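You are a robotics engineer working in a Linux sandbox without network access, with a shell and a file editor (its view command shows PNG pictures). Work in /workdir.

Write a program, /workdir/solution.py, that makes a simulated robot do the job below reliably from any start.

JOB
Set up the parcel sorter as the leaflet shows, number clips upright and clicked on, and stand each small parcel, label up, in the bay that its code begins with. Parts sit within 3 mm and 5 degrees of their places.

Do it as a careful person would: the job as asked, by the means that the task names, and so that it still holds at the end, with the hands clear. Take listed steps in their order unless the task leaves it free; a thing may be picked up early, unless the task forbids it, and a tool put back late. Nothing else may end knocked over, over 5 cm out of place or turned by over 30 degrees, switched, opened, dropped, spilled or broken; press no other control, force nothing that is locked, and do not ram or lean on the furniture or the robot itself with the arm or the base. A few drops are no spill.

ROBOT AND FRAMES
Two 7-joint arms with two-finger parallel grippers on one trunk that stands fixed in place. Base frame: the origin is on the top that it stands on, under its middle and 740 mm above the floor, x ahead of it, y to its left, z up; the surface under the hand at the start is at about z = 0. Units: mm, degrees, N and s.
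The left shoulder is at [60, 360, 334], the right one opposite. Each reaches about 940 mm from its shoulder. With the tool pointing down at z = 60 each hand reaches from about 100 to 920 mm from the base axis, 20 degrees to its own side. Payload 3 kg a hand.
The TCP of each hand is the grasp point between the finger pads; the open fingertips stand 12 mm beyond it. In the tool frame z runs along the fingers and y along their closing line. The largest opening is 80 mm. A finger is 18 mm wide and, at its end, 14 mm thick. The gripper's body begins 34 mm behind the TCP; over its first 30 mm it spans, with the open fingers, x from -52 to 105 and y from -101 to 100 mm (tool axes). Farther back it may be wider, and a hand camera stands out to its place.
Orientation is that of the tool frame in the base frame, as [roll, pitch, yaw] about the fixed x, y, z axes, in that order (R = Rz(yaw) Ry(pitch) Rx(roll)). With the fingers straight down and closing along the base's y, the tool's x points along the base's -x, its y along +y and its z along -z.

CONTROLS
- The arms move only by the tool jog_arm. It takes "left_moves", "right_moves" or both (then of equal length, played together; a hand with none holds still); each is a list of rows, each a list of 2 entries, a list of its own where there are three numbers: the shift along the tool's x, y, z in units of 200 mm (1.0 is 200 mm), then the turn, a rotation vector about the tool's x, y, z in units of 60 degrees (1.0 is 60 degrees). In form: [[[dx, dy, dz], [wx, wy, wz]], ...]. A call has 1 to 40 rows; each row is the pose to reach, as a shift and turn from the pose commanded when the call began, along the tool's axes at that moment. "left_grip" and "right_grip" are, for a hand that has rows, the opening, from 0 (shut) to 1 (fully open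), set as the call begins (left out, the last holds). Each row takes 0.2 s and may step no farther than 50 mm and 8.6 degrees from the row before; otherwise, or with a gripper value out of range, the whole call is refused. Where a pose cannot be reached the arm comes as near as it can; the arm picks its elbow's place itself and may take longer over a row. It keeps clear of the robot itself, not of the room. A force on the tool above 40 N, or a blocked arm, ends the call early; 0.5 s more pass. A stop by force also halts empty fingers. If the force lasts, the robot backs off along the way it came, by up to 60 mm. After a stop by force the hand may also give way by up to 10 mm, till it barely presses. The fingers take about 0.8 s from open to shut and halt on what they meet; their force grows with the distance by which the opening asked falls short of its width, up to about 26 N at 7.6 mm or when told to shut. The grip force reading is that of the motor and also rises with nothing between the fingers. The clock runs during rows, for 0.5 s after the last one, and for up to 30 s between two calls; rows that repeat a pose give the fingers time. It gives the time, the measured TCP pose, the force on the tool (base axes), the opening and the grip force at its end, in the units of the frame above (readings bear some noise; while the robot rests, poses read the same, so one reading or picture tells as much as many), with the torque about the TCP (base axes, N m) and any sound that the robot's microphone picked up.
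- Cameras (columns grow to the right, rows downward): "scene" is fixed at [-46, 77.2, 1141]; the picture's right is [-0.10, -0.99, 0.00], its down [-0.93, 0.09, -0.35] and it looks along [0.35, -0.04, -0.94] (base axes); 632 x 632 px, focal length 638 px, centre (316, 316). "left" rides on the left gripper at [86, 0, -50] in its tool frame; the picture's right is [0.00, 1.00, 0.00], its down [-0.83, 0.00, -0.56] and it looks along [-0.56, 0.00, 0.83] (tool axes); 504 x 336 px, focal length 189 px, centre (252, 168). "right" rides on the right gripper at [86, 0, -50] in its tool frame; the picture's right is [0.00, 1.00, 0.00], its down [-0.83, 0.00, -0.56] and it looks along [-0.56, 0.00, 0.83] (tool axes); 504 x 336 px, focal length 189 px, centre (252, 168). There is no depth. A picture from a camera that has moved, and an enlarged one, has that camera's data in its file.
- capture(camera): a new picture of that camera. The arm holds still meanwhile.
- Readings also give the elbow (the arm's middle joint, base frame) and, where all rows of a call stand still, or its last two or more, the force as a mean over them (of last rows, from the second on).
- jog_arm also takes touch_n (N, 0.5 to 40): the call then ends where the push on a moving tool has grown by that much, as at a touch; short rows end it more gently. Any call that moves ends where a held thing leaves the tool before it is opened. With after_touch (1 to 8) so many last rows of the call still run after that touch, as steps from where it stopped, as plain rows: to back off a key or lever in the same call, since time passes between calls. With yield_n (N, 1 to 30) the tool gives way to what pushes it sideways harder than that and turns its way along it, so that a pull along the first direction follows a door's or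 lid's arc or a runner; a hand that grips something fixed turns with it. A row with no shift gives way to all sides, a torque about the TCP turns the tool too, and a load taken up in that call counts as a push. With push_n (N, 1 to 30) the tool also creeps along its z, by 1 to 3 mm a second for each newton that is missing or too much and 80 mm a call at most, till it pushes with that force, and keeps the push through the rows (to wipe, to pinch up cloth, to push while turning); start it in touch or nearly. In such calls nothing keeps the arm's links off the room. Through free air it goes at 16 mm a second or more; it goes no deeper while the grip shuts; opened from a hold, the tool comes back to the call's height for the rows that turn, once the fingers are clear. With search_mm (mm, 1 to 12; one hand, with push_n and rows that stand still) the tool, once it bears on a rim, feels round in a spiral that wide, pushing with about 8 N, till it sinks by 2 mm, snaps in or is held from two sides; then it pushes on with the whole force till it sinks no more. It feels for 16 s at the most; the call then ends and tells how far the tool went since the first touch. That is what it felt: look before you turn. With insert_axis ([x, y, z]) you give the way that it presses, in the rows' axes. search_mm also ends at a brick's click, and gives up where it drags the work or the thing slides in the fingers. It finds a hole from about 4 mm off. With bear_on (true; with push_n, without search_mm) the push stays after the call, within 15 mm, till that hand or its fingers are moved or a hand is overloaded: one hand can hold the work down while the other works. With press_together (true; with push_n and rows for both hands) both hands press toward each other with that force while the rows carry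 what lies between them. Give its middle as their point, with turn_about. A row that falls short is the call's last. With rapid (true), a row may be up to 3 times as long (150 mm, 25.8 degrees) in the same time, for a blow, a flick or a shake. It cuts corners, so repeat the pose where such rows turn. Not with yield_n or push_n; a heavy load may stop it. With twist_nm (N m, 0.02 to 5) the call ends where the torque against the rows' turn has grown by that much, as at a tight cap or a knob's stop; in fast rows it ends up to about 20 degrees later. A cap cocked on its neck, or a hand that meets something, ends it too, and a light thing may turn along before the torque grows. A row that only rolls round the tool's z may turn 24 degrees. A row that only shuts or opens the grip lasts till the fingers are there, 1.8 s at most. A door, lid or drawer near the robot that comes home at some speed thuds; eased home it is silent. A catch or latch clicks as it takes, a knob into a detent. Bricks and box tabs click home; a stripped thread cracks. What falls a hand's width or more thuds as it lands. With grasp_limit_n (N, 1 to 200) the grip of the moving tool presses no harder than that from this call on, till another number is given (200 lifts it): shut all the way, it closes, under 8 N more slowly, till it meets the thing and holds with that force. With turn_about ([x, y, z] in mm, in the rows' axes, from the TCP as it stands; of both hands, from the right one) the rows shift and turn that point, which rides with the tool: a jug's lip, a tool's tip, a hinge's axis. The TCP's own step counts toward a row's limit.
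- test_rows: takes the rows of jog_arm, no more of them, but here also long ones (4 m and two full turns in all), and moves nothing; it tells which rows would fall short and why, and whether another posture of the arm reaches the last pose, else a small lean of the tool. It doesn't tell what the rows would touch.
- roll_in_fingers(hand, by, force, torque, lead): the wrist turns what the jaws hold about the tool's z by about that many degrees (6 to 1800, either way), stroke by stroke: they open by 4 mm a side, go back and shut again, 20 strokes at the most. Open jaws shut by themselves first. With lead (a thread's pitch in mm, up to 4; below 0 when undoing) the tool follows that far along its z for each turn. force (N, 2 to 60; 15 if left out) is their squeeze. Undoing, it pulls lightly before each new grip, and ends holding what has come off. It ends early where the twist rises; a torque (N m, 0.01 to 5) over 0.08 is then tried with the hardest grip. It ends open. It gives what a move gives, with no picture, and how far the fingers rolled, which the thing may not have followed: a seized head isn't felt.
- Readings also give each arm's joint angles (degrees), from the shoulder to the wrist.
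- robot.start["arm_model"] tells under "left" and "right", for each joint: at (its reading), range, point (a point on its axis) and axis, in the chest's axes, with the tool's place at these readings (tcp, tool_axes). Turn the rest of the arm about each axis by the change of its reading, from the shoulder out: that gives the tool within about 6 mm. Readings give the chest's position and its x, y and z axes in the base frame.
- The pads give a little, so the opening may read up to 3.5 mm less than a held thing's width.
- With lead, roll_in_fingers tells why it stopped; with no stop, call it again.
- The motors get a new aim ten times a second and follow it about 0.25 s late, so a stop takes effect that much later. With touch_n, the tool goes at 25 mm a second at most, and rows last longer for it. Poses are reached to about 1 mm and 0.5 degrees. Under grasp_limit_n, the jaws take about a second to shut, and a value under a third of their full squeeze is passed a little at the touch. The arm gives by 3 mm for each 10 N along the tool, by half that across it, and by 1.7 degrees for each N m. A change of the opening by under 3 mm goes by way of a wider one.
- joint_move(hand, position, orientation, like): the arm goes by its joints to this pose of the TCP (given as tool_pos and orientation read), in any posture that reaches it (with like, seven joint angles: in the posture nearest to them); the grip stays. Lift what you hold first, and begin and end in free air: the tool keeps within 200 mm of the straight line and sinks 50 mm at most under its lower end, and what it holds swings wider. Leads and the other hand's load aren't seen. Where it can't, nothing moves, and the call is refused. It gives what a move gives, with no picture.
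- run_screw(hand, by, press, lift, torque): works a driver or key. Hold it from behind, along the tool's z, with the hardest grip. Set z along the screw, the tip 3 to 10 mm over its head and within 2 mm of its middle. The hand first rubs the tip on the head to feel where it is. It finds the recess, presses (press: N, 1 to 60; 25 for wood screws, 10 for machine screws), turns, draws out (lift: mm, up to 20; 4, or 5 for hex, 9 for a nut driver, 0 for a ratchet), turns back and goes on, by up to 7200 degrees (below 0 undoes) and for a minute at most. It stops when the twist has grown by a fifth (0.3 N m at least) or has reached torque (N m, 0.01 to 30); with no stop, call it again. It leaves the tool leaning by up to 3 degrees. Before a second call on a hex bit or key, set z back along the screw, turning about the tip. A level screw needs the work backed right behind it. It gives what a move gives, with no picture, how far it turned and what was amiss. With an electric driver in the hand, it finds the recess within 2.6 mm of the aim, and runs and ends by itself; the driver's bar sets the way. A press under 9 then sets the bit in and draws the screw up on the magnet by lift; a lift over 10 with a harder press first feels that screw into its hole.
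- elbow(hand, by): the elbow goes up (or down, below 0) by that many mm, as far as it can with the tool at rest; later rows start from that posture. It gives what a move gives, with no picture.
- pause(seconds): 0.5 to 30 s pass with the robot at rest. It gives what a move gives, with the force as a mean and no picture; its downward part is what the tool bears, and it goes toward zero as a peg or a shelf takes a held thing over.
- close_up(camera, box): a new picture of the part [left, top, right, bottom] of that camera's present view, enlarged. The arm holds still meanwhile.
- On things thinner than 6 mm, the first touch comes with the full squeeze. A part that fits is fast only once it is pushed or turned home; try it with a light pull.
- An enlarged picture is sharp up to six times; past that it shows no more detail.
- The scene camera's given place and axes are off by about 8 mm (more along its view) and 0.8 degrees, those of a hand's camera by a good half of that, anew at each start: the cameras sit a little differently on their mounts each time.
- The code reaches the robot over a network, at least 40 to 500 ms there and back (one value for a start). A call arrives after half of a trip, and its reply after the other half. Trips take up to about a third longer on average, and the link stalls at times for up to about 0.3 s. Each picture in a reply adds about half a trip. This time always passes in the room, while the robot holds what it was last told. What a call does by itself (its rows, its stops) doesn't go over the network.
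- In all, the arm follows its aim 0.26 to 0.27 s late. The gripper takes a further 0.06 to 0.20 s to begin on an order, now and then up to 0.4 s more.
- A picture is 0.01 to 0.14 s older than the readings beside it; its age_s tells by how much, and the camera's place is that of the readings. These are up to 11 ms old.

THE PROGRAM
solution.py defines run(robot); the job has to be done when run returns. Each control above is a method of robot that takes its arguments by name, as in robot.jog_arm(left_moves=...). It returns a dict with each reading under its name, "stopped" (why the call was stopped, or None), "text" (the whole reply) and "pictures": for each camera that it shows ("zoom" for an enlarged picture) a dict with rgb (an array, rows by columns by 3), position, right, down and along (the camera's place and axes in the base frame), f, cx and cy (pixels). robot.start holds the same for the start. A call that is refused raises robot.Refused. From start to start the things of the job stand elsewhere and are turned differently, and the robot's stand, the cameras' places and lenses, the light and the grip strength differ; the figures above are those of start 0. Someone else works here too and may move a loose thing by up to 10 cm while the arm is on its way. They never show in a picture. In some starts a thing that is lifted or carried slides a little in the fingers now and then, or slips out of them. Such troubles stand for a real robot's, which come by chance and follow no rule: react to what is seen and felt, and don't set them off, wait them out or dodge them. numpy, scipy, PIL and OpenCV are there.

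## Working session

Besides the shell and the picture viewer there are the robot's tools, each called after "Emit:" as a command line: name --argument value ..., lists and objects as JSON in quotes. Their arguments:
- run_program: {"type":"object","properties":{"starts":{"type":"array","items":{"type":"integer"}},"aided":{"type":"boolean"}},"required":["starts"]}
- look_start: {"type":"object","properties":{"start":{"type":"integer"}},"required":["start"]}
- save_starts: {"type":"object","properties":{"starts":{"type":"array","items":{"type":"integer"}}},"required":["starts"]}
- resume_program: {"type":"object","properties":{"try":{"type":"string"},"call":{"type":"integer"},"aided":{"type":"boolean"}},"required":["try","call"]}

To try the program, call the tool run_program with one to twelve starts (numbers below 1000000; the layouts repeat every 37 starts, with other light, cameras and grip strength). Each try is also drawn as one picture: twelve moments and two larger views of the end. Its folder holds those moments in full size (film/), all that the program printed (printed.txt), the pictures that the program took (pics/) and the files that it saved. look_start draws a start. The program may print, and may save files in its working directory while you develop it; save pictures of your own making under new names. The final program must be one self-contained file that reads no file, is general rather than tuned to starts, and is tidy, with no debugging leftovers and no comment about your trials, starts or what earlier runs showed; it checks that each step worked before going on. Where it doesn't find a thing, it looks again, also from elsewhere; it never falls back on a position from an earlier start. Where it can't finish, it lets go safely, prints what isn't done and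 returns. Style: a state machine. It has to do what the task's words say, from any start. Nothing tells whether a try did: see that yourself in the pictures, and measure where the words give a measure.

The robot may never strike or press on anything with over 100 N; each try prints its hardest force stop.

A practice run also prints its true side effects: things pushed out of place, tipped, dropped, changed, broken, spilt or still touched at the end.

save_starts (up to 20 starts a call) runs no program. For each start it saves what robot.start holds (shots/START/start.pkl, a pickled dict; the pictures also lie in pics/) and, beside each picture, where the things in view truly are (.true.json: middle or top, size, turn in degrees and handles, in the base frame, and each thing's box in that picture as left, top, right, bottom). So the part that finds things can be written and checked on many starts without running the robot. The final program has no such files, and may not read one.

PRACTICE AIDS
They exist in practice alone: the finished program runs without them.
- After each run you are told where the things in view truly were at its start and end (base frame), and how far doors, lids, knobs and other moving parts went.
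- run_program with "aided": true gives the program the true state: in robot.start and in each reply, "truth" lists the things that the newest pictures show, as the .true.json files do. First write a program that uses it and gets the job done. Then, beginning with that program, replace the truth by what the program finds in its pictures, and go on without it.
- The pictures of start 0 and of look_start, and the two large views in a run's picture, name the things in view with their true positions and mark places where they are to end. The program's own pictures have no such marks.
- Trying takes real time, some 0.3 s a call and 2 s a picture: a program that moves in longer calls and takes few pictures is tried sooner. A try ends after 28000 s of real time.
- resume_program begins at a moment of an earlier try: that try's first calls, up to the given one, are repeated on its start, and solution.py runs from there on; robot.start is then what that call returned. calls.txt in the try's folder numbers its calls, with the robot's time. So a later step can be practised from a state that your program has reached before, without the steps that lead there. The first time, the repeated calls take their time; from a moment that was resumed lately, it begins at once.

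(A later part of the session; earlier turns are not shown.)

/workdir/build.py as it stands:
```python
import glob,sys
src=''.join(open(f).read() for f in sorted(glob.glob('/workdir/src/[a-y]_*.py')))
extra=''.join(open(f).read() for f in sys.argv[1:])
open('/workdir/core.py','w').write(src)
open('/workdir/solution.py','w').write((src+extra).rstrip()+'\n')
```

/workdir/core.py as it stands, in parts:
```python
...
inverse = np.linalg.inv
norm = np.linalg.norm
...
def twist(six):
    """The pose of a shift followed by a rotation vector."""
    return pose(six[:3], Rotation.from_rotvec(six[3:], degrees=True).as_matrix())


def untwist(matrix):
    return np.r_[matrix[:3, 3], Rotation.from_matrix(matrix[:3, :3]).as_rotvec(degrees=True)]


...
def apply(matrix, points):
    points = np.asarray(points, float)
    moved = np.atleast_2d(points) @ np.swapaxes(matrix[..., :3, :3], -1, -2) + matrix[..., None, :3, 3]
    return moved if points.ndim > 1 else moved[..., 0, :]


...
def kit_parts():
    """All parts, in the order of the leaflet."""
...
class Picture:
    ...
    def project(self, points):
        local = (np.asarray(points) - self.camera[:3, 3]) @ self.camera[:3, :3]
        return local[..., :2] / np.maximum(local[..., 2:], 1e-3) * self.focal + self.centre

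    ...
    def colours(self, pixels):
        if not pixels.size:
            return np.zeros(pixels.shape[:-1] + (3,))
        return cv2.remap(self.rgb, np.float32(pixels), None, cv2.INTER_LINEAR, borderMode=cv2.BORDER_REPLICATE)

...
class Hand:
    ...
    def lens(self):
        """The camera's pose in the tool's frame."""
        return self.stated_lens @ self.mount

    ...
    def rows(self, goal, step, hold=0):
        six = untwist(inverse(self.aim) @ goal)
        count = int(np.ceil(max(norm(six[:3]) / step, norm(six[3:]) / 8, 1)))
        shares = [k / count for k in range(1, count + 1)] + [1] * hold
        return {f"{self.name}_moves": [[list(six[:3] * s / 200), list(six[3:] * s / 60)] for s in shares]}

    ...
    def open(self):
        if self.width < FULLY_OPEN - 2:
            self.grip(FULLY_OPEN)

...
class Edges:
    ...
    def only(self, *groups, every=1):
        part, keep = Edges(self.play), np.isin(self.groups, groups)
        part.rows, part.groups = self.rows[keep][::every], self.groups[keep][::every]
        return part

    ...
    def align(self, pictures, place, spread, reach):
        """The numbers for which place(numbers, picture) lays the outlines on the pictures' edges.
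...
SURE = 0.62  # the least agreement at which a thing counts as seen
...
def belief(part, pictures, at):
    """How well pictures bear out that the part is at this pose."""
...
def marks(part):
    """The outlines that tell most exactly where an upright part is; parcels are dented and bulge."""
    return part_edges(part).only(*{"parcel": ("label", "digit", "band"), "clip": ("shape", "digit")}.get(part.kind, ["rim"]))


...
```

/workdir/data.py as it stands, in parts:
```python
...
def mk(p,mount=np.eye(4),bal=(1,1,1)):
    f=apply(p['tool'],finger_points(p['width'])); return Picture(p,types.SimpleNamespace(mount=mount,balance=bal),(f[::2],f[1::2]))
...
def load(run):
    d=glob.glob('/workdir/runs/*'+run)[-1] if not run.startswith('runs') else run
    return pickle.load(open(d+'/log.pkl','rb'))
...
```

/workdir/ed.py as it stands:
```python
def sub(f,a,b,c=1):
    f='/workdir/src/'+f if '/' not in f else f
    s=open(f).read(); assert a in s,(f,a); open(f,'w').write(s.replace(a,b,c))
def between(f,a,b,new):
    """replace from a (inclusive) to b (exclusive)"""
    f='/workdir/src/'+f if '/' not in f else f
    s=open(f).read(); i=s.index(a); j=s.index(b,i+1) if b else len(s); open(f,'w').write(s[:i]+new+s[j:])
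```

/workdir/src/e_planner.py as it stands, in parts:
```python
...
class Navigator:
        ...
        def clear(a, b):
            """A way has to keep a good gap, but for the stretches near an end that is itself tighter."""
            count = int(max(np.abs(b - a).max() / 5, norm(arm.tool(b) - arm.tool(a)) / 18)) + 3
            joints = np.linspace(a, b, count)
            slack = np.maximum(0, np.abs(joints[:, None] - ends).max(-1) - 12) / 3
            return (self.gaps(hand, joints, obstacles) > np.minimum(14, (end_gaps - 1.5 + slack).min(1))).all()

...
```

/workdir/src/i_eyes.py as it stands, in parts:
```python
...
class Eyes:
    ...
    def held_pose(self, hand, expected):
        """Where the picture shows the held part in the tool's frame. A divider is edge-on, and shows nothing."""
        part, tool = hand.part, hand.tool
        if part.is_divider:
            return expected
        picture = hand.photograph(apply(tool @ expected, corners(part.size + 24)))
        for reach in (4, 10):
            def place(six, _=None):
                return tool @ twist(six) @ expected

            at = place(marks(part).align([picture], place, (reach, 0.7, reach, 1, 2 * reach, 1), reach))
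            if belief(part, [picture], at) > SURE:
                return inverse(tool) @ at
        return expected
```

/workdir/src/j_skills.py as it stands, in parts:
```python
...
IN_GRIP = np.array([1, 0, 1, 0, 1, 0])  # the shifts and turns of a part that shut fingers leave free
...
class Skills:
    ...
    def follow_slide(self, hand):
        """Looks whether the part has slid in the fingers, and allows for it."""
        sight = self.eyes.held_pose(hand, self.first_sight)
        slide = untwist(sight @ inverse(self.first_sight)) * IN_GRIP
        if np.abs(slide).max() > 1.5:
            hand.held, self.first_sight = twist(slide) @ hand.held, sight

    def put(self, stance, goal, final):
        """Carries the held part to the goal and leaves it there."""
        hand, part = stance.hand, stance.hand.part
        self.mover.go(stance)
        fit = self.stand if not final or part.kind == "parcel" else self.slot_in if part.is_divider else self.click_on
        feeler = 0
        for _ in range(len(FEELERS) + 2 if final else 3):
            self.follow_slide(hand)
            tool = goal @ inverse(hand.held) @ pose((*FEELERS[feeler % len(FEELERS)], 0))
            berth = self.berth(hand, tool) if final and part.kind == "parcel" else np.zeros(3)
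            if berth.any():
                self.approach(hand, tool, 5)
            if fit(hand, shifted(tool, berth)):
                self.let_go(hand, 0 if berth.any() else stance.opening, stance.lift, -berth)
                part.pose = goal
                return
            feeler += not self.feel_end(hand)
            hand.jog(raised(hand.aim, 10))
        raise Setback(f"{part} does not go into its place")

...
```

View /workdir/v/a.png

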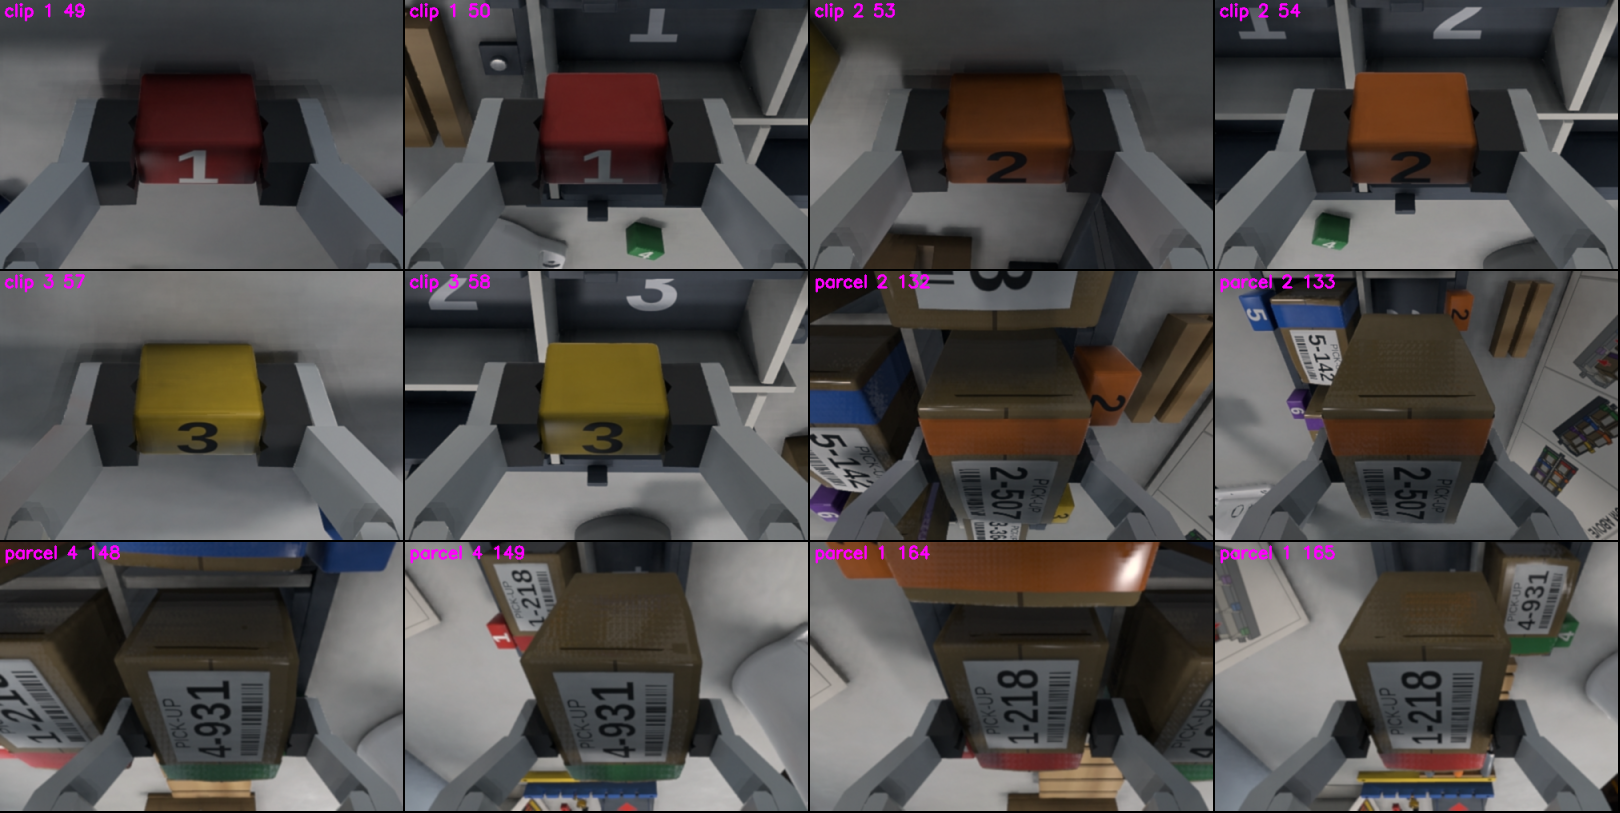

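```bash
cd /workdir; python build.py; cat > t.py <<'E'
import sys
from data import *
pairs=pickle.load(open('pairs.pkl','rb'))
parts={str(p):p for p in kit_parts()}
S=[];cur=None
for d,a,b,n in pairs:
    if d!=cur: D=load(d); cur=d
    S.append((d,a,b,n,D['pics'][a],D['pics'][b]))
pickle.dump(S,open('pairs2.pkl','wb'))
print(S[0][4]['truth'][0])
E
python t.py; cat > t2.py <<'E'
from data import *
S=pickle.load(open('pairs2.pkl','rb'))
parts={str(p):p for p in kit_parts()}
def P(q):
    q=dict(q); q['rgb']=cv2.imdecode(q['rgb'],1); p=mk(q,q['mount'],q['balance']); p.q=q; return p
def chroma(E):
    F=E.only(*E.groups); F.rows=F.rows.copy(); F.rows[F.groups=='shape',4,0]=0; return F
def hp(E,part,p,expected):
    tool=p.q['tool']
    for reach in (4,10):
        place=lambda six,_=None: tool@twist(six)@expected
        at=place(E.align([p],place,(reach,.7,reach,1,2*reach,1),reach))
        if belief(part,[p],at)>SURE: return inverse(tool)@at,True
    return expected,False
def true(q,near):
    t=min((t for t in q['truth'] if 'centre' in t),key=lambda t:norm(t['centre']-(q['tool']@near)[:3,3]))
    return apply(inverse(q['tool']),t['centre']),t
R={}
for d,a,b,n,qa,qb in S:
    part=parts[n]; A,B=P(qa),P(qb); ta,_=true(qa,qa['held']); tb,t=true(qb,qa['held'])
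    if norm(tb-ta)>15: continue
    for name,E in (('old',marks(part)),('chroma',chroma(marks(part))))[:1+(part.kind=='clip')]:
        f,ok1=hp(E,part,A,qa['held']); s,ok2=hp(E,part,B,f)
        ang=untwist(s@inverse(f))[4]; e=(s[:3,3]-f[:3,3])-(tb-ta)
        R.setdefault((part.kind,name),[]).append(np.r_[e[[0,2]],ang,(f[:3,3]-ta),untwist(f@inverse(qa['held']))[4],ok1,ok2])
        if name!='old' or part.kind=='parcel':
            if np.abs(e[[0,2]]).max()>1.2 or abs(ang)>1.5 or not ok2 or np.abs(tb-ta).max()>1.5: print(d[5:],a,b,n,name,'true',tb-ta,'err',e,'ang %.1f'%ang,ok1,ok2,t.get('tilt'))
for k,v in R.items():
    v=np.array(v); print(k,len(v),'\n med',np.median(v,0),'\n p90',np.percentile(np.abs(v),90,axis=0),'\n p98',np.percentile(np.abs(v),98,axis=0),v[:,-2:].mean(0))
E
python t2.py
```

```text
{'name': 'short divider', 'centre': [312.0, -102.0, 24.0], 'size': [148.0, 5.0, 36.0], 'yaw': 0.0, 'tilt': 0, 'foot_top_z': [6.0, 42.0]}
031_start148 43 44 clip 2 chroma true [ 0.49  0.21 -0.18] err [-0.26 -0.32  0.78] ang 1.6 False True 0
031_start148 47 48 clip 3 chroma true [0.89 0.02 0.4 ] err [-2.04  0.14  0.21] ang 0.7 True True 0
031_start150 37 38 parcel 6 old true [-0.06 -0.32  0.01] err [ 0.06  0.32 -0.01] ang 0.0 False False 0
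031_start150 45 46 clip 1 chroma true [ 0.99  0.2  -1.5 ] err [-0.38 -0.13  0.27] ang 0.3 True True 0
031_start150 49 50 clip 2 chroma true [-0.29 -0.13 -0.8 ] err [ 1.57 -0.36  0.05] ang 0.7 True True 0
031_start150 66 67 clip 4 chroma true [1.43 0.1  0.55] err [-1.62 -0.07  0.2 ] ang 0.9 False True 0
031_start150 118 119 parcel 1 old true [-0.6  0.1 -0.2] err [ 1.45 -0.2  -0.1 ] ang 0.8 True True 0
031_start151 46 47 clip 2 chroma true [-0.85 -0.01 -0.57] err [-0.19  0.09  1.21] ang -0.6 True True 0
031_start151 58 59 clip 4 chroma true [-0.16  0.34  2.6 ] err [ 0.48 -1.07  0.28] ang 0.2 True True 0
031_start151 75 76 clip 5 chroma true [0.58 0.06 0.2 ] err [ 1.2   0.05 -0.83] ang 0.0 True True 0
031_start151 92 93 parcel 3 old true [ 2.69 -0.24  4.02] err [-0.36  0.16 -0.1 ] ang 4.1 True True 4
031_start152 52 53 clip 4 chroma true [-0.51 -0.33 -0.24] err [1.23 0.46 0.32] ang 0.3 True True 0
031_start154 52 53 clip 3 chroma true [ 0.05 -0.1   0.12] err [-0.06 -0.45  0.51] ang 1.9 False True 0
031_start154 107 108 parcel 6 old true [ 0.07 -0.85  0.19] err [-0.07  0.85 -0.19] ang -0.0 False False 0
031_start154 126 127 parcel 2 old true [-0.8  -0.45 -0.3 ] err [1.39 0.71 0.03] ang 0.3 True True 0
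031_start155 45 46 clip 2 chroma true [-1.37 -0.23  0.06] err [ 1.37  0.23 -0.06] ang -0.0 False False 0
031_start155 49 50 clip 3 chroma true [ 0.34  0.16 -0.3 ] err [ 1.26 -0.12 -0.62] ang -0.2 True True 0
031_start155 61 62 clip 5 chroma true [ 0.37 -0.24  0.4 ] err [-1.23 -0.05  0.43] ang 0.7 True True 0
031_start155 79 80 parcel 3 old true [-0.41 -0.07  0.1 ] err [ 1.7   0.19 -0.36] ang 0.4 True True 0
031_start155 111 112 parcel 2 old true [ 0.  -0.7  0.5] err [ 2.31  0.42 -0.37] ang 1.5 True True 0
031_start156 49 50 clip 1 chroma true [-0.99 -0.23 -0.2 ] err [ 1.69  0.29 -0.26] ang 0.2 True True 0
031_start156 57 58 clip 3 chroma true [-0.64  0.34 -0.2 ] err [ 2.28  0.1  -0.57] ang 0.4 True True 0
031_start156 61 62 clip 4 chroma true [0.1  0.01 0.07] err [-1.13 -0.3   2.47] ang 13.3 True True 0
031_start156 61 63 clip 4 chroma true [-0.57  0.34 -0.23] err [ 2.99 -0.5  -1.5 ] ang 0.6 True True 5
031_start156 61 64 clip 4 chroma true [-0.92  0.46  0.32] err [-2.71  0.08  4.52] ang 14.4 True True 5
031_start156 61 65 clip 4 chroma true [-0.19 -0.35 -0.59] err [ 2.84  0.23 -1.27] ang 0.5 True True 5
031_start156 61 66 clip 4 chroma true [-0.56 -0.25  0.09] err [ 2.63  0.3  -1.65] ang 0.4 True True 5
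031_start156 61 67 clip 4 chroma true [-0.94  0.45  0.54] err [ 1.91 -0.21 -0.41] ang 3.0 True True 6
031_start156 61 68 clip 4 chroma true [-0.91  0.05 -0.21] err [-0.05  0.32  0.33] ang 3.0 True True 7
031_start156 61 69 clip 4 chroma true [-0.21 -0.35 -0.22] err [ 2.82  0.69 -1.7 ] ang -1.5 True True 15
031_start156 61 70 clip 4 chroma true [-0.88  0.25 -0.43] err [ 3.21 -0.28 -1.69] ang -1.7 True True 15
031_start156 61 71 clip 4 chroma true [ 0.1  -0.06  0.08] err [ 2.94  0.09 -2.14] ang -1.9 True True 2
031_start158 45 46 clip 1 chroma true [ 0.58  0.07 -0.4 ] err [-1.23 -0.18  0.61] ang 0.3 True True 0
031_start158 53 54 clip 3 chroma true [ 0.31 -0.83 -0.1 ] err [ 1.26  0.2  -0.77] ang 0.2 True True 0
031_start158 74 75 parcel 1 old true [ 0.26  0.24 -0.2 ] err [-1.56 -0.35  0.79] ang -0.5 True True 0
031_start158 78 79 parcel 2 old true [ 0.67 -0.39  0.2 ] err [-2.84  1.58  1.03] ang -0.9 True True 0
031_start158 95 96 parcel 6 old true [-0.15 -0.02 -0.21] err [1.38 0.34 0.26] ang 1.0 True True 0
031_start160 94 95 parcel 5 old true [-0.1   0.36 -0.01] err [ 1.59 -0.89 -0.23] ang 1.6 True True 0
021_start111 52 53 clip 2 chroma true [ 0.25 -0.31  0.27] err [-0.67  0.48  0.8 ] ang 1.9 False True 0
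021_start111 68 69 clip 4 chroma true [-0.08 -0.03 -0.05] err [ 3.35  0.56 -1.01] ang 2.2 True True 0
021_start111 100 101 parcel 5 old true [ 0.01 -0.49  6.6 ] err [-1.    0.81  0.24] ang -0.4 True True 0
021_start113 100 101 parcel 4 old true [-0.12 -1.65  1.04] err [ 0.07  0.52 -0.62] ang 0.0 True True 0
021_start113 108 109 parcel 4 old true [0.61 0.2  0.22] err [-1.36  0.46  0.19] ang -0.4 True True 0
021_start127 52 53 clip 3 chroma true [ 0.21 -0.46 -0.2 ] err [ 0.45  1.23 -0.  ] ang 1.8 True True 0
021_start127 52 54 clip 3 chroma true [ 0.37 -0.56 -0.49] err [ 0.34  1.26 -0.46] ang 4.1 True True 3
021_start127 77 78 parcel 2 old true [ 0.83  0.35 -1.  ] err [-1.95  0.23  0.8 ] ang -0.4 True True 0
024_start129 104 105 clip 3 chroma true [ 0.8  -0.43  0.4 ] err [-0.14 -0.48  0.51] ang 1.8 True True 0
024_start129 109 110 clip 4 chroma true [0.14 0.64 0.34] err [15.6  -1.31 -9.28] ang 9.5 True True 0
024_start129 113 114 clip 5 chroma true [-0.11 -0.19 -0.12] err [0.11 0.19 0.12] ang -0.0 False False 0
024_start141 41 42 clip 1 chroma true [-0.82 -0.13  0.  ] err [ 1.32 -0.16 -0.32] ang 0.0 True True 0
024_start141 57 59 clip 4 chroma true [ 0.34 -0.45  0.  ] err [ 1.32  1.27 -0.68] ang 0.7 True True 0
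024_start141 57 63 clip 4 chroma true [ 2.95 -0.15 -0.7 ] err [ 1.09  0.93 -0.24] ang 1.2 True True 0
024_start141 57 64 clip 4 chroma true [ 4.85 -0.2  -0.36] err [ 0.63  0.81 -1.  ] ang 2.5 True True 1
024_start141 57 65 clip 4 chroma true [ 5.04 -0.3  -0.66] err [ 0.47  1.08 -0.35] ang 2.4 True True 1
024_start141 57 66 clip 4 chroma true [ 4.62 -0.42 -1.36] err [ 0.73  1.   -0.27] ang 3.5 True True 2
024_start141 57 67 clip 4 chroma true [ 3.96 -0.14 -1.  ] err [ 0.44  0.16 -0.24] ang 3.0 True True 3
024_start141 72 74 clip 4 chroma true [-0.57 -0.51 -0.1 ] err [ 2.04 -0.44 -0.63] ang 0.3 True True 0
024_start141 131 132 parcel 5 old true [-0.49  0.31 -0.3 ] err [2.03 0.13 0.02] ang 1.6 True True 0
024_start142 51 52 clip 1 chroma true [-0.42 -0.26  0.  ] err [ 0.42  0.26 -0.  ] ang 0.0 False False 0
024_start142 56 57 clip 1 chroma true [-0.2   0.13  0.  ] err [ 1.52  0.05 -0.19] ang 0.3 True True 0
024_start142 60 61 clip 2 chroma true [ 0.32 -0.19  0.9 ] err [ 1.39 -0.18 -0.73] ang 0.5 True True 0
024_start142 107 108 parcel 5 old true [ 0.35 -0.51 -0.09] err [-0.35  0.51  0.09] ang -0.0 False False 0
024_start146 50 51 clip 3 chroma true [-1.34  0.3  -0.  ] err [ 1.69 -0.81 -0.61] ang 1.5 True True 0
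024_start146 72 73 clip 5 chroma true [ 0.27 -0.23 -0.19] err [-1.68 -0.03  4.3 ] ang 10.0 False True 0
024_start146 84 85 clip 5 chroma true [ 0.14  0.34 -0.14] err [-1.98 -0.59  4.82] ang 10.0 False True 0
024_start146 138 139 parcel 2 old true [-0.37 -0.6  -0.11] err [-1.18  0.6   0.08] ang -2.0 True True 0
('clip', 'old') 132 
 med [ 0.03  0.09  0.25  0.05 -0.15  0.29  0.13  1.    1.  ] 
 p90 [1.44 0.8  1.97 0.96 0.59 0.65 1.16 1.   1.  ] 
 p98 [ 2.06  2.05 10.35  1.76  0.84  1.18  3.14  1.    1.  ] [0.92 0.98]
('clip', 'chroma') 132 
 med [ 0.55 -0.21  0.29  0.02 -0.16  0.29  0.    1.    1.  ] 
 p90 [1.89 1.01 1.94 2.28 0.66 1.09 0.91 1.   1.  ] 
 p98 [3.07 4.38 9.96 3.1  0.92 1.89 2.77 1.   1.  ] [0.92 0.98]
('parcel', 'old') 162 
 med [-0.04  0.04  0.02  0.21 -0.02 -0.14  0.15  1.    1.  ] 
 p90 [1.09 0.75 0.59 1.47 0.91 0.63 0.86 1.   1.  ] 
 p98 [1.9  0.91 1.56 2.19 1.16 0.89 1.93 1.   1.  ] [0.98 0.98]
```

```bash
cd /workdir; cat > t2.py <<'E'
from data import *
S=pickle.load(open('pairs2.pkl','rb'))
parts={str(p):p for p in kit_parts()}
def P(q):
    q=dict(q); q['rgb']=cv2.imdecode(q['rgb'],1); p=mk(q,q['mount'],q['balance']); p.q=q; return p
def true(q,near):
    t=min((t for t in q['truth'] if 'centre' in t),key=lambda t:norm(t['centre']-(q['tool']@near)[:3,3]))
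    return apply(inverse(q['tool']),t['centre']),t
def detail(p,at,pts):
    g=np.log(p.colours(p.project(apply(at,pts.reshape(-1,3))).reshape(pts.shape[:2]+(2,)))+8)
    return g
def direct(part,A,B,held):
    L,W,H=part.size
    x0,x1,y,step=(-8,8,7.5,.25) if part.kind=='clip' else (-19,41,20,.5)
    pts=np.stack(np.meshgrid(np.arange(x0,x1,step),np.arange(-y,y,step),[H/2-.2]),-1)[:,:,0]
    def look(p,six,blur):
        at=p.q['tool']@held@twist(six)
        px=p.project(apply(at,pts.reshape(-1,3))).reshape(pts.shape[:2]+(2,))
        g=np.log(p.colours(px)+8).astype(np.float32).mean(-1)
        d=cv2.GaussianBlur(g,(0,0),blur/step)-cv2.GaussianBlur(g,(0,0),3*blur/step)
        return d/np.sqrt((d**2).mean()),p.clear(px)
    ax=inverse(held)[:3,:3]
    def six(n): return np.r_[ax@(n[0],n[3],n[1]),ax@(0,n[2],0)]
    n=np.zeros(4)
    for blur in (2.5,1.2,.5):
        T,ok=look(A,np.zeros(6),blur)
        f=lambda n:np.r_[((look(B,six(n),blur)[0]-T)*ok)[::2,::2].ravel()*.1,n/(4,4,4,.7)*.05]
        n=optimize.least_squares(f,n,diff_step=None,jac=lambda n:np.array([(f(n+e)-f(n-e))/.2 for e in np.eye(4)*.1]).T,max_nfev=8).x
    return n,(look(B,six(n),.5)[0]*T).mean()
R={}
import time;t0=time.time()
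for d,a,b,n,qa,qb in S:
    part=parts[n]; A,B=P(qa),P(qb); ta,_=true(qa,qa['held']); tb,t=true(qb,qa['held'])
    if norm(tb-ta)>15: continue
    m,c=direct(part,A,B,qa['held'])
    R.setdefault(part.kind,[]).append(np.r_[m,c])
    if np.abs(m[:3]).max()>.8 or c<.8 or np.abs(tb-ta).max()>1.5: print(d[5:],a,b,n,'true',tb-ta,'seen',m,'%.2f'%c,t.get('tilt'))
for k,v in R.items():
    v=np.array(v); print(k,len(v),'\n med',np.median(v,0),'\n p80',np.percentile(np.abs(v),80,axis=0))
print(time.time()-t0)
E
python t2.py
```

```text
031_start148 39 40 clip 1 true [-0.46  0.09 -0.1 ] seen [-0.88  0.78 -0.4   0.28] 0.99 0
031_start148 43 44 clip 2 true [ 0.49  0.21 -0.18] seen [ 6.13 -4.05  0.63 -3.63] 0.33 0
031_start148 47 48 clip 3 true [0.89 0.02 0.4 ] seen [-4.8   2.55 -1.29  0.11] 0.96 0
031_start148 51 52 clip 4 true [0.28 0.14 0.  ] seen [-8.56  5.39 -3.15  0.54] 0.92 0
031_start148 98 99 parcel 6 true [-0.54 -0.86  0.16] seen [-1.13 -0.26 -0.37 -0.71] 0.98 0
031_start149 44 45 clip 1 true [-0.33 -0.32  0.  ] seen [-1.46  0.5   0.09 -0.09] 0.96 0
031_start149 52 53 clip 3 true [-0.21 -0.25  0.2 ] seen [-34.78  17.58   3.61  -1.11] 0.28 0
031_start149 56 57 clip 4 true [0.2  0.06 0.08] seen [-1.04  0.65 -0.55  0.35] 0.93 0
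031_start149 60 61 clip 5 true [ 0.44 -0.35  0.21] seen [0.19 0.93 0.46 0.11] 0.98 0
031_start149 68 69 parcel 1 true [-0.37  0.12  0.4 ] seen [ 0.87 -0.01  0.09 -0.23] 0.96 0
031_start149 88 89 parcel 5 true [ 0.05 -0.4  -0.6 ] seen [ 0.87  0.29  0.22 -0.21] 0.98 0
031_start149 92 93 parcel 6 true [-0.26 -0.17 -0.1 ] seen [-0.78  0.85 -0.17  0.53] 0.95 0
031_start150 45 46 clip 1 true [ 0.99  0.2  -1.5 ] seen [-5.18  1.99 -1.74  0.09] 0.96 0
031_start150 49 50 clip 2 true [-0.29 -0.13 -0.8 ] seen [ 0.88 -0.59  0.6  -0.41] 0.86 0
031_start150 66 67 clip 4 true [1.43 0.1  0.55] seen [ 4.29 -1.45 18.81  6.98] 0.07 0
031_start150 70 71 clip 5 true [-0.12  0.31 -0.1 ] seen [-0.97 -0.57  0.01 -0.26] 0.98 0
031_start150 94 95 parcel 4 true [0.53 0.14 0.6 ] seen [-0.02  1.07 -0.02 -0.17] 0.98 0
031_start150 102 103 parcel 6 true [-0.5  -0.05  0.5 ] seen [-0.82  0.08 -0.21 -0.13] 0.99 0
031_start151 46 47 clip 2 true [-0.85 -0.01 -0.57] seen [-1.22 -0.45 -6.27  0.17] 0.98 0
031_start151 54 55 clip 3 true [ 0.3  -0.37  0.  ] seen [-0.83  0.61  0.57  0.09] 0.94 0
031_start151 58 59 clip 4 true [-0.16  0.34  2.6 ] seen [  4.02  -7.97 -39.7   -0.68] 0.46 0
031_start151 62 65 clip 4 true [0.34 0.26 0.42] seen [ 0.83 -0.5   0.08  0.63] 0.98 1
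031_start151 92 93 parcel 3 true [ 2.69 -0.24  4.02] seen [-2.41 -2.11 -6.39  0.24] 0.29 4
031_start151 100 101 parcel 4 true [ 0.29 -0.78  0.2 ] seen [1.27 0.53 0.19 0.15] 0.96 0
031_start151 108 109 parcel 6 true [ 0.12 -0.22  0.34] seen [ 1.17  0.39  0.27 -0.07] 0.98 0
031_start152 48 49 clip 3 true [-0.08 -0.47  0.1 ] seen [-2.34  1.07 -0.48 -0.27] 0.98 0
031_start152 52 53 clip 4 true [-0.51 -0.33 -0.24] seen [-0.18  0.31 -1.39  0.2 ] 0.95 0
031_start152 80 81 parcel 3 true [0.37 0.29 0.43] seen [-0.91  0.44 -0.12  0.38] 0.88 0
031_start154 52 53 clip 3 true [ 0.05 -0.1   0.12] seen [12.17 -5.75  6.35 -0.03] 0.49 0
031_start154 56 57 clip 2 true [-0.4   0.25 -0.1 ] seen [ 1.2  -0.62  0.18  0.63] 0.79 0
031_start154 60 61 clip 3 true [-0.04 -0.08 -0.3 ] seen [ 1.8  -0.76  1.75  0.1 ] 0.95 0
031_start154 64 65 clip 4 true [0.51 0.45 0.6 ] seen [-2.25  1.89 -0.74 -0.06] 0.95 0
031_start155 41 42 clip 1 true [ 0.04 -0.35  0.1 ] seen [-3.57  1.79 -0.99 -0.09] 0.96 0
031_start155 45 46 clip 2 true [-1.37 -0.23  0.06] seen [-1.58  0.46 -0.07 -0.43] 0.93 0
031_start155 49 50 clip 3 true [ 0.34  0.16 -0.3 ] seen [ 2.39 -1.06  2.08 -0.03] 0.93 0
031_start155 53 54 clip 4 true [-0.4   0.9  -0.11] seen [ 5.15 -3.82 -6.2  -0.07] 0.27 0
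031_start155 57 58 clip 4 true [-0.04  0.23 -0.12] seen [0.09 0.14 1.82 0.5 ] 0.97 0
031_start155 61 62 clip 5 true [ 0.37 -0.24  0.4 ] seen [ 0.02  0.5   2.13 -0.32] 0.95 0
031_start155 79 80 parcel 3 true [-0.41 -0.07  0.1 ] seen [ 0.89 -0.12  0.07  0.32] 0.95 0
031_start156 49 50 clip 1 true [-0.99 -0.23 -0.2 ] seen [-1.37  0.71 -0.58  0.14] 0.97 0
031_start156 53 54 clip 2 true [-0.26 -0.64 -0.2 ] seen [-1.57  0.75 -0.83 -0.2 ] 0.99 0
031_start156 57 58 clip 3 true [-0.64  0.34 -0.2 ] seen [-6.88  3.59 -2.86  0.72] 0.95 0
031_start156 61 62 clip 4 true [0.1  0.01 0.07] seen [-0.71  0.51  3.65 -0.39] 0.76 0
031_start156 61 63 clip 4 true [-0.57  0.34 -0.23] seen [14.16 -7.5   5.61  0.39] 0.67 5
031_start156 61 64 clip 4 true [-0.92  0.46  0.32] seen [16.37 -8.66  4.11  0.8 ] 0.79 5
031_start156 61 65 clip 4 true [-0.19 -0.35 -0.59] seen [14.14 -7.42  5.73  0.43] 0.66 5
031_start156 61 66 clip 4 true [-0.56 -0.25  0.09] seen [ 8.61 -4.78  2.33  0.37] 0.87 5
031_start156 61 67 clip 4 true [-0.94  0.45  0.54] seen [19.5  -9.77  6.29  1.  ] 0.58 6
031_start156 61 68 clip 4 true [-0.91  0.05 -0.21] seen [ 0.06 -1.08 -1.61  0.02] 0.95 7
031_start156 61 69 clip 4 true [-0.21 -0.35 -0.22] seen [-1.44  0.29 -0.64 -0.05] 0.86 15
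031_start156 61 71 clip 4 true [ 0.1  -0.06  0.08] seen [ 2.71 -1.25  3.87  0.05] 0.72 2
031_start156 78 79 clip 5 true [-0.51 -0.55 -0.35] seen [ 0.62 -0.91  0.96  0.63] 0.95 0
031_start158 45 46 clip 1 true [ 0.58  0.07 -0.4 ] seen [ 0.41 -0.3   1.14 -0.12] 0.98 0
031_start158 49 50 clip 2 true [-0.06 -0.05 -0.1 ] seen [-6.23  2.2   6.8   3.07] 0.34 0
031_start158 53 54 clip 3 true [ 0.31 -0.83 -0.1 ] seen [12.39 -6.39  6.12 -0.84] 0.85 0
031_start158 57 58 clip 4 true [-0.16 -0.11 -0.29] seen [-2.82  1.64 -0.61 -0.56] 0.86 1
031_start158 66 67 clip 5 true [-0.04  0.48 -0.42] seen [-0.65  0.47 -1.16  0.25] 0.97 0
031_start160 48 49 clip 1 true [-0.67  0.19 -0.1 ] seen [-3.53  1.79 -1.37  0.03] 0.98 0
031_start160 52 53 clip 2 true [0.16 0.65 0.2 ] seen [ 2.19 -1.29  1.34 -0.01] 0.98 0
031_start160 56 57 clip 3 true [0.25 0.23 0.22] seen [-1.14  0.63  3.32  1.28] 0.43 0
031_start160 60 61 clip 4 true [ 0.16 -0.19  0.  ] seen [-2.83  1.85 -0.63 -0.13] 0.90 0
031_start160 118 119 parcel 1 true [-0.7  0.1 -0.7] seen [-0.29 -0.88 -0.16 -0.1 ] 0.99 0
021_start111 48 49 clip 1 true [ 0.01  0.9  -0.6 ] seen [-1.19  0.56 -0.04  0.55] 0.98 0
021_start111 52 53 clip 2 true [ 0.25 -0.31  0.27] seen [ 2.87  2.53 20.63 -0.46] 0.18 0
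021_start111 56 57 clip 2 true [ 0.25 -0.75 -0.  ] seen [-0.79  0.38 -1.41  0.43] 0.85 0
021_start111 60 61 clip 3 true [ 1.02 -0.32  0.4 ] seen [ 2.33 -0.56  1.29  0.62] 0.92 0
021_start111 64 65 clip 5 true [ 0.25 -0.72 -0.3 ] seen [ 1.23 -0.66  0.47 -0.83] 0.95 0
021_start111 68 69 clip 4 true [-0.08 -0.03 -0.05] seen [1.35 0.01 1.61 0.81] 0.94 0
021_start111 100 101 parcel 5 true [ 0.01 -0.49  6.6 ] seen [-9.48  3.27 -0.9  -0.27] 0.19 0
021_start111 112 113 parcel 6 true [-0.91 -0.43  0.06] seen [0.48 0.9  0.35 0.55] 0.98 0
021_start113 58 59 clip 3 true [-0.5   0.38 -0.2 ] seen [ 1.78 -0.52  0.97 -0.08] 0.90 0
021_start113 62 63 clip 4 true [-0.66 -0.11  0.5 ] seen [-0.99  0.27 -0.08  0.39] 0.99 0
021_start113 75 76 parcel 1 true [-0.42  0.97 -0.2 ] seen [0.87 0.35 0.27 0.01] 0.98 0
021_start113 100 101 parcel 4 true [-0.12 -1.65  1.04] seen [-0.31  0.55  0.12 -1.26] 0.98 0
021_start113 104 105 parcel 3 true [-0.04  0.51  0.03] seen [-6.41  4.2   0.18 -0.3 ] 0.31 0
021_start127 44 45 clip 1 true [-0.84  0.5  -0.3 ] seen [-1.04  0.38  0.02  0.05] 0.97 0
021_start127 48 49 clip 2 true [ 0.22 -0.24 -0.6 ] seen [-1.08  0.32 -0.33  0.66] 0.97 0
021_start127 52 53 clip 3 true [ 0.21 -0.46 -0.2 ] seen [ 1.05 -0.55  0.63  0.78] 0.94 0
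021_start127 52 54 clip 3 true [ 0.37 -0.56 -0.49] seen [ 0.52 -0.81  4.81  0.82] 0.94 3
021_start127 57 58 clip 4 true [-0.06 -0.85  0.22] seen [-1.05  0.9  -1.9   0.2 ] 0.95 0
021_start127 61 62 clip 5 true [-0.25 -0.09 -0.5 ] seen [-0.81 -0.29  0.28  0.3 ] 0.95 0
024_start129 104 105 clip 3 true [ 0.8  -0.43  0.4 ] seen [-0.32  1.27 -0.17 -0.8 ] 0.99 0
024_start129 109 110 clip 4 true [0.14 0.64 0.34] seen [-2.74  1.31 -1.57 -0.1 ] 0.97 0
024_start129 172 173 parcel 2 true [ 0.12 -0.3  -0.4 ] seen [-1.22 -0.08 -0.11  0.38] 0.96 0
024_start129 176 177 parcel 3 true [ 0.37 -0.14  0.32] seen [-0.99 -0.19 -0.17  0.09] 0.99 0
024_start129 190 191 parcel 4 true [-0.39  0.06  0.8 ] seen [-0.57  0.86 -0.03  0.39] 0.92 0
024_start141 45 46 clip 1 true [ 0.07 -0.15  0.3 ] seen [-1.28  0.41 -0.32  0.89] 0.96 0
024_start141 53 54 clip 3 true [0.45 0.09 0.3 ] seen [-0.82  0.36 -0.06  0.38] 0.99 0
024_start141 57 60 clip 4 true [ 0.34 -0.85  0.1 ] seen [-0.81  0.83 -0.06  0.09] 0.99 0
024_start141 57 61 clip 4 true [ 0.74 -0.65  0.4 ] seen [-0.58  0.86 -0.12  0.37] 0.99 0
024_start141 57 63 clip 4 true [ 2.95 -0.15 -0.7 ] seen [2.12 0.1  0.4  0.77] 0.98 0
024_start141 57 64 clip 4 true [ 4.85 -0.2  -0.36] seen [2.93 0.04 1.21 0.46] 0.97 1
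024_start141 57 65 clip 4 true [ 5.04 -0.3  -0.66] seen [2.57 0.61 1.04 0.63] 0.97 1
024_start141 57 66 clip 4 true [ 4.62 -0.42 -1.36] seen [2.39 0.02 2.42 0.47] 0.97 2
024_start141 57 67 clip 4 true [ 3.96 -0.14 -1.  ] seen [ 2.97 -0.47  2.49 -0.11] 0.99 3
024_start141 72 73 clip 4 true [0.02 0.39 0.1 ] seen [-1.7   1.03 -0.24 -0.87] 0.95 0
024_start141 72 74 clip 4 true [-0.57 -0.51 -0.1 ] seen [-2.03  1.23 -0.36 -0.96] 0.94 0
024_start141 77 78 clip 5 true [-0.1   0.28  0.18] seen [-0.94  0.02 -0.35  0.5 ] 0.96 0
024_start141 113 114 parcel 2 true [-0.32 -0.07 -0.2 ] seen [-1.17  0.12 -0.06  0.48] 0.86 0
024_start142 51 52 clip 1 true [-0.42 -0.26  0.  ] seen [-8.9   5.72 30.71  1.38] 0.38 0
024_start142 60 61 clip 2 true [ 0.32 -0.19  0.9 ] seen [ 0.23  0.98  0.09 -0.25] 0.83 0
024_start142 64 65 clip 3 true [ 0.35  0.86 -0.2 ] seen [-9.6   4.33 -4.17 -0.35] 0.81 0
024_start142 68 69 clip 4 true [-0.16  0.5  -0.8 ] seen [-1.69  0.25  0.78 -0.27] 0.97 0
024_start142 72 73 clip 4 true [0.87 0.52 0.1 ] seen [-1.72  1.44 -0.54  0.4 ] 0.98 0
024_start146 50 51 clip 3 true [-1.34  0.3  -0.  ] seen [-1.24  0.09 -0.2  -0.43] 0.97 0
024_start146 60 61 clip 4 true [-0.51 -0.16  0.28] seen [-1.57  0.88 -0.82 -0.19] 0.98 0
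024_start146 66 67 clip 4 true [0.2  0.34 0.75] seen [-0.19  0.82  0.05  0.62] 0.99 0
024_start146 72 73 clip 5 true [ 0.27 -0.23 -0.19] seen [-1.08  0.6  -0.41  0.16] 0.99 0
024_start146 98 99 clip 4 true [ 0.68  0.78 -0.39] seen [-2.36  1.42 -1.09  0.06] 0.98 0
024_start146 103 104 clip 4 true [0.62 0.12 0.16] seen [-2.53  1.61 -0.51  0.26] 0.97 1
024_start146 108 109 clip 4 true [ 0.36  0.45 -0.21] seen [-1.76  0.83 -1.08  0.02] 0.98 0
024_start146 122 123 clip 5 true [ 0.53 -0.51 -0.47] seen [-0.99 -0.17 -3.24  0.09] 0.97 0
024_start146 130 131 clip 4 true [0.25 0.17 0.54] seen [-1.58  1.03 -1.36  0.4 ] 0.99 0
024_start146 154 155 parcel 4 true [-0.17  0.52  0.25] seen [-0.25  0.9  -0.06  0.74] 0.99 0
024_start146 158 159 parcel 5 true [0.58 0.   0.  ] seen [ 1.01 -0.36  0.19  0.26] 0.97 0
clip 132 
 med [-0.39  0.31 -0.04  0.09  0.97] 
 p80 [2.74 1.44 2.04 0.63 0.99]
parcel 162 
 med [ 0.06  0.07  0.01 -0.01  0.97] 
 p80 [0.63 0.45 0.17 0.47 0.99]
145.28463625907898
```

```bash
cd /workdir; cat > t2.py <<'E'
from data import *
S=pickle.load(open('pairs2.pkl','rb'))
parts={str(p):p for p in kit_parts()}
def P(q):
    q=dict(q); q['rgb']=cv2.imdecode(q['rgb'],1); p=mk(q,q['mount'],q['balance']); p.q=q; return p
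def hp(E,part,p,expected):
    tool=p.q['tool']
    for reach in (4,10):
        place=lambda six,_=None: tool@twist(six)@expected
        at=place(E.align([p],place,(reach,.7,reach,1,reach*(2 if part.kind=='parcel' else .25),1),reach))
        if belief(part,[p],at)>SURE: return inverse(tool)@at,True
    return expected,False
def true(q,near):
    t=min((t for t in q['truth'] if 'centre' in t),key=lambda t:norm(t['centre']-(q['tool']@near)[:3,3]))
    return apply(inverse(q['tool']),t['centre']),t
R={}
for d,a,b,n,qa,qb in S:
    part=parts[n]; A,B=P(qa),P(qb); ta,_=true(qa,qa['held']); tb,t=true(qb,qa['held'])
    if norm(tb-ta)>15: continue
    E=marks(part)
    f,ok1=hp(E,part,A,qa['held']); s,ok2=hp(E,part,B,f)
    pts=E.only('digit','label').rows[:,0]; lens=inverse(qb['tool'])@B.camera
    u,v=apply(f,pts),apply(s,pts); ray=u-lens[:3,3]; ray/=norm(ray,axis=1,keepdims=True)
    mv=((v-u)*(1,0,1)); g=norm(np.cross(mv,ray),axis=1); g=g.mean()
    R.setdefault(part.kind,[]).append(g)
    if g>.8 or np.abs(tb-ta).max()>1.6: print(d[5:8],d[-3:],a,b,n,'g %.1f'%g,'true',(tb-ta)[[0,2]].round(1),t.get('tilt'),'seen',(s[:3,3]-f[:3,3])[[0,2]].round(1),'%.1f'%untwist(s@inverse(f))[4],int(ok1),int(ok2))
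for k,v in R.items(): print(k,np.percentile(v,(50,80,90)))
E
python t2.py
```

```text
031 149 60 61 clip 5 g 0.8 true [0.4 0.2] 0 seen [0.6 0.7] 0.4 1 1
031 150 70 71 clip 5 g 1.0 true [-0.1 -0.1] 0 seen [-0.9 -0.6] 0.2 1 1
031 150 94 95 parcel 4 g 0.9 true [0.5 0.6] 0 seen [0.5 0.9] 0.3 1 1
031 151 58 59 clip 4 g 2.7 true [-0.2  2.6] 0 seen [-0.1  3.3] 1.1 1 1
031 151 92 93 parcel 3 g 3.5 true [2.7 4. ] 4 seen [2.3 3.9] 4.1 1 1
031 151 100 101 parcel 4 g 0.9 true [0.3 0.2] 0 seen [1.3 0.5] 0.2 1 1
031 151 108 109 parcel 6 g 0.8 true [0.1 0.3] 0 seen [0.6 0.5] -0.2 1 1
031 155 111 112 parcel 2 g 0.9 true [0.  0.5] 0 seen [2.3 0.1] 1.5 1 1
031 156 61 68 clip 4 g 0.9 true [-0.9 -0.2] 7 seen [-0.4 -0.8] -1.1 1 1
031 160 56 57 clip 3 g 1.7 true [0.2 0.2] 0 seen [-4.6  4.5] 0.6 1 1
031 160 118 119 parcel 1 g 0.8 true [-0.7 -0.7] 0 seen [-0.1 -1. ] -0.1 1 1
021 111 100 101 parcel 5 g 5.4 true [0.  6.6] 0 seen [-1.   6.8] -0.4 1 1
021 113 100 101 parcel 4 g 0.3 true [-0.1  1. ] 0 seen [-0.   0.4] 0.0 1 1
024 129 104 105 clip 3 g 1.0 true [0.8 0.4] 0 seen [0.5 1. ] 1.3 1 1
024 141 57 63 clip 4 g 1.2 true [ 3.  -0.7] 0 seen [ 2.6 -0.1] 0.4 1 1
024 141 57 64 clip 4 g 1.5 true [ 4.8 -0.4] 1 seen [ 4.1 -0.6] 1.5 1 1
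024 141 57 65 clip 4 g 1.8 true [ 5.  -0.7] 1 seen [ 4.1 -0.2] 1.5 1 1
024 141 57 66 clip 4 g 1.1 true [ 4.6 -1.4] 2 seen [ 3.8 -0.8] 2.4 1 1
024 141 57 67 clip 4 g 1.0 true [ 4. -1.] 3 seen [ 3.8 -0.9] 2.3 1 1
024 142 60 61 clip 2 g 1.0 true [0.3 0.9] 0 seen [1.4 0.3] 0.4 1 1
clip [0.23 0.55 0.74]
parcel [0.26 0.54 0.64]
```

```bash
cd /workdir; cat > e.py <<'E'
from ed import *
between('j_skills.py','''        if np.abs(slide).max() > 1.5:''','''    def put(''','''        if np.abs(slide).max() > 2 and self.eyes.print_moved(hand, self.first_sight, sight):
            hand.held, self.first_sight = twist(slide) @ hand.held, sight

''')
sub('i_eyes.py','''            at = place(marks(part).align([picture], place, (reach, 0.7, reach, 1, 2 * reach, 1), reach))
''','''            swivel = reach * (2 if part.kind == "parcel" else 0.25)
            at = place(marks(part).align([picture], place, (reach, 0.7, reach, 1, swivel, 1), reach))
''')
s=open('src/i_eyes.py').read().rstrip()+'''

    @staticmethod
    def print_moved(hand, before, after):
        """Whether the held part's print has moved in the picture; its outline alone changes with the background."""
        points = marks(hand.part).only("digit", "label").rows[:, 0]
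        sight = apply(before, points) - hand.lens[:3, 3]
        moves = (apply(after, points) - apply(before, points)) * IN_GRIP[:3]
        return np.mean(norm(np.cross(moves, sight), axis=1) / norm(sight, axis=1)) > 1


'''
open('src/i_eyes.py','w').write(s)
E
python e.py; python build.py dev_log.py; tail -c 300 src/h_mover.py | cat -A | tail -4
```

```text
                               + angle_between(v.heading, heading) / 60 + 0.5 * (v.hand.parked is not None))$
        return viewpoint and viewpoint.hand$
$
$
```

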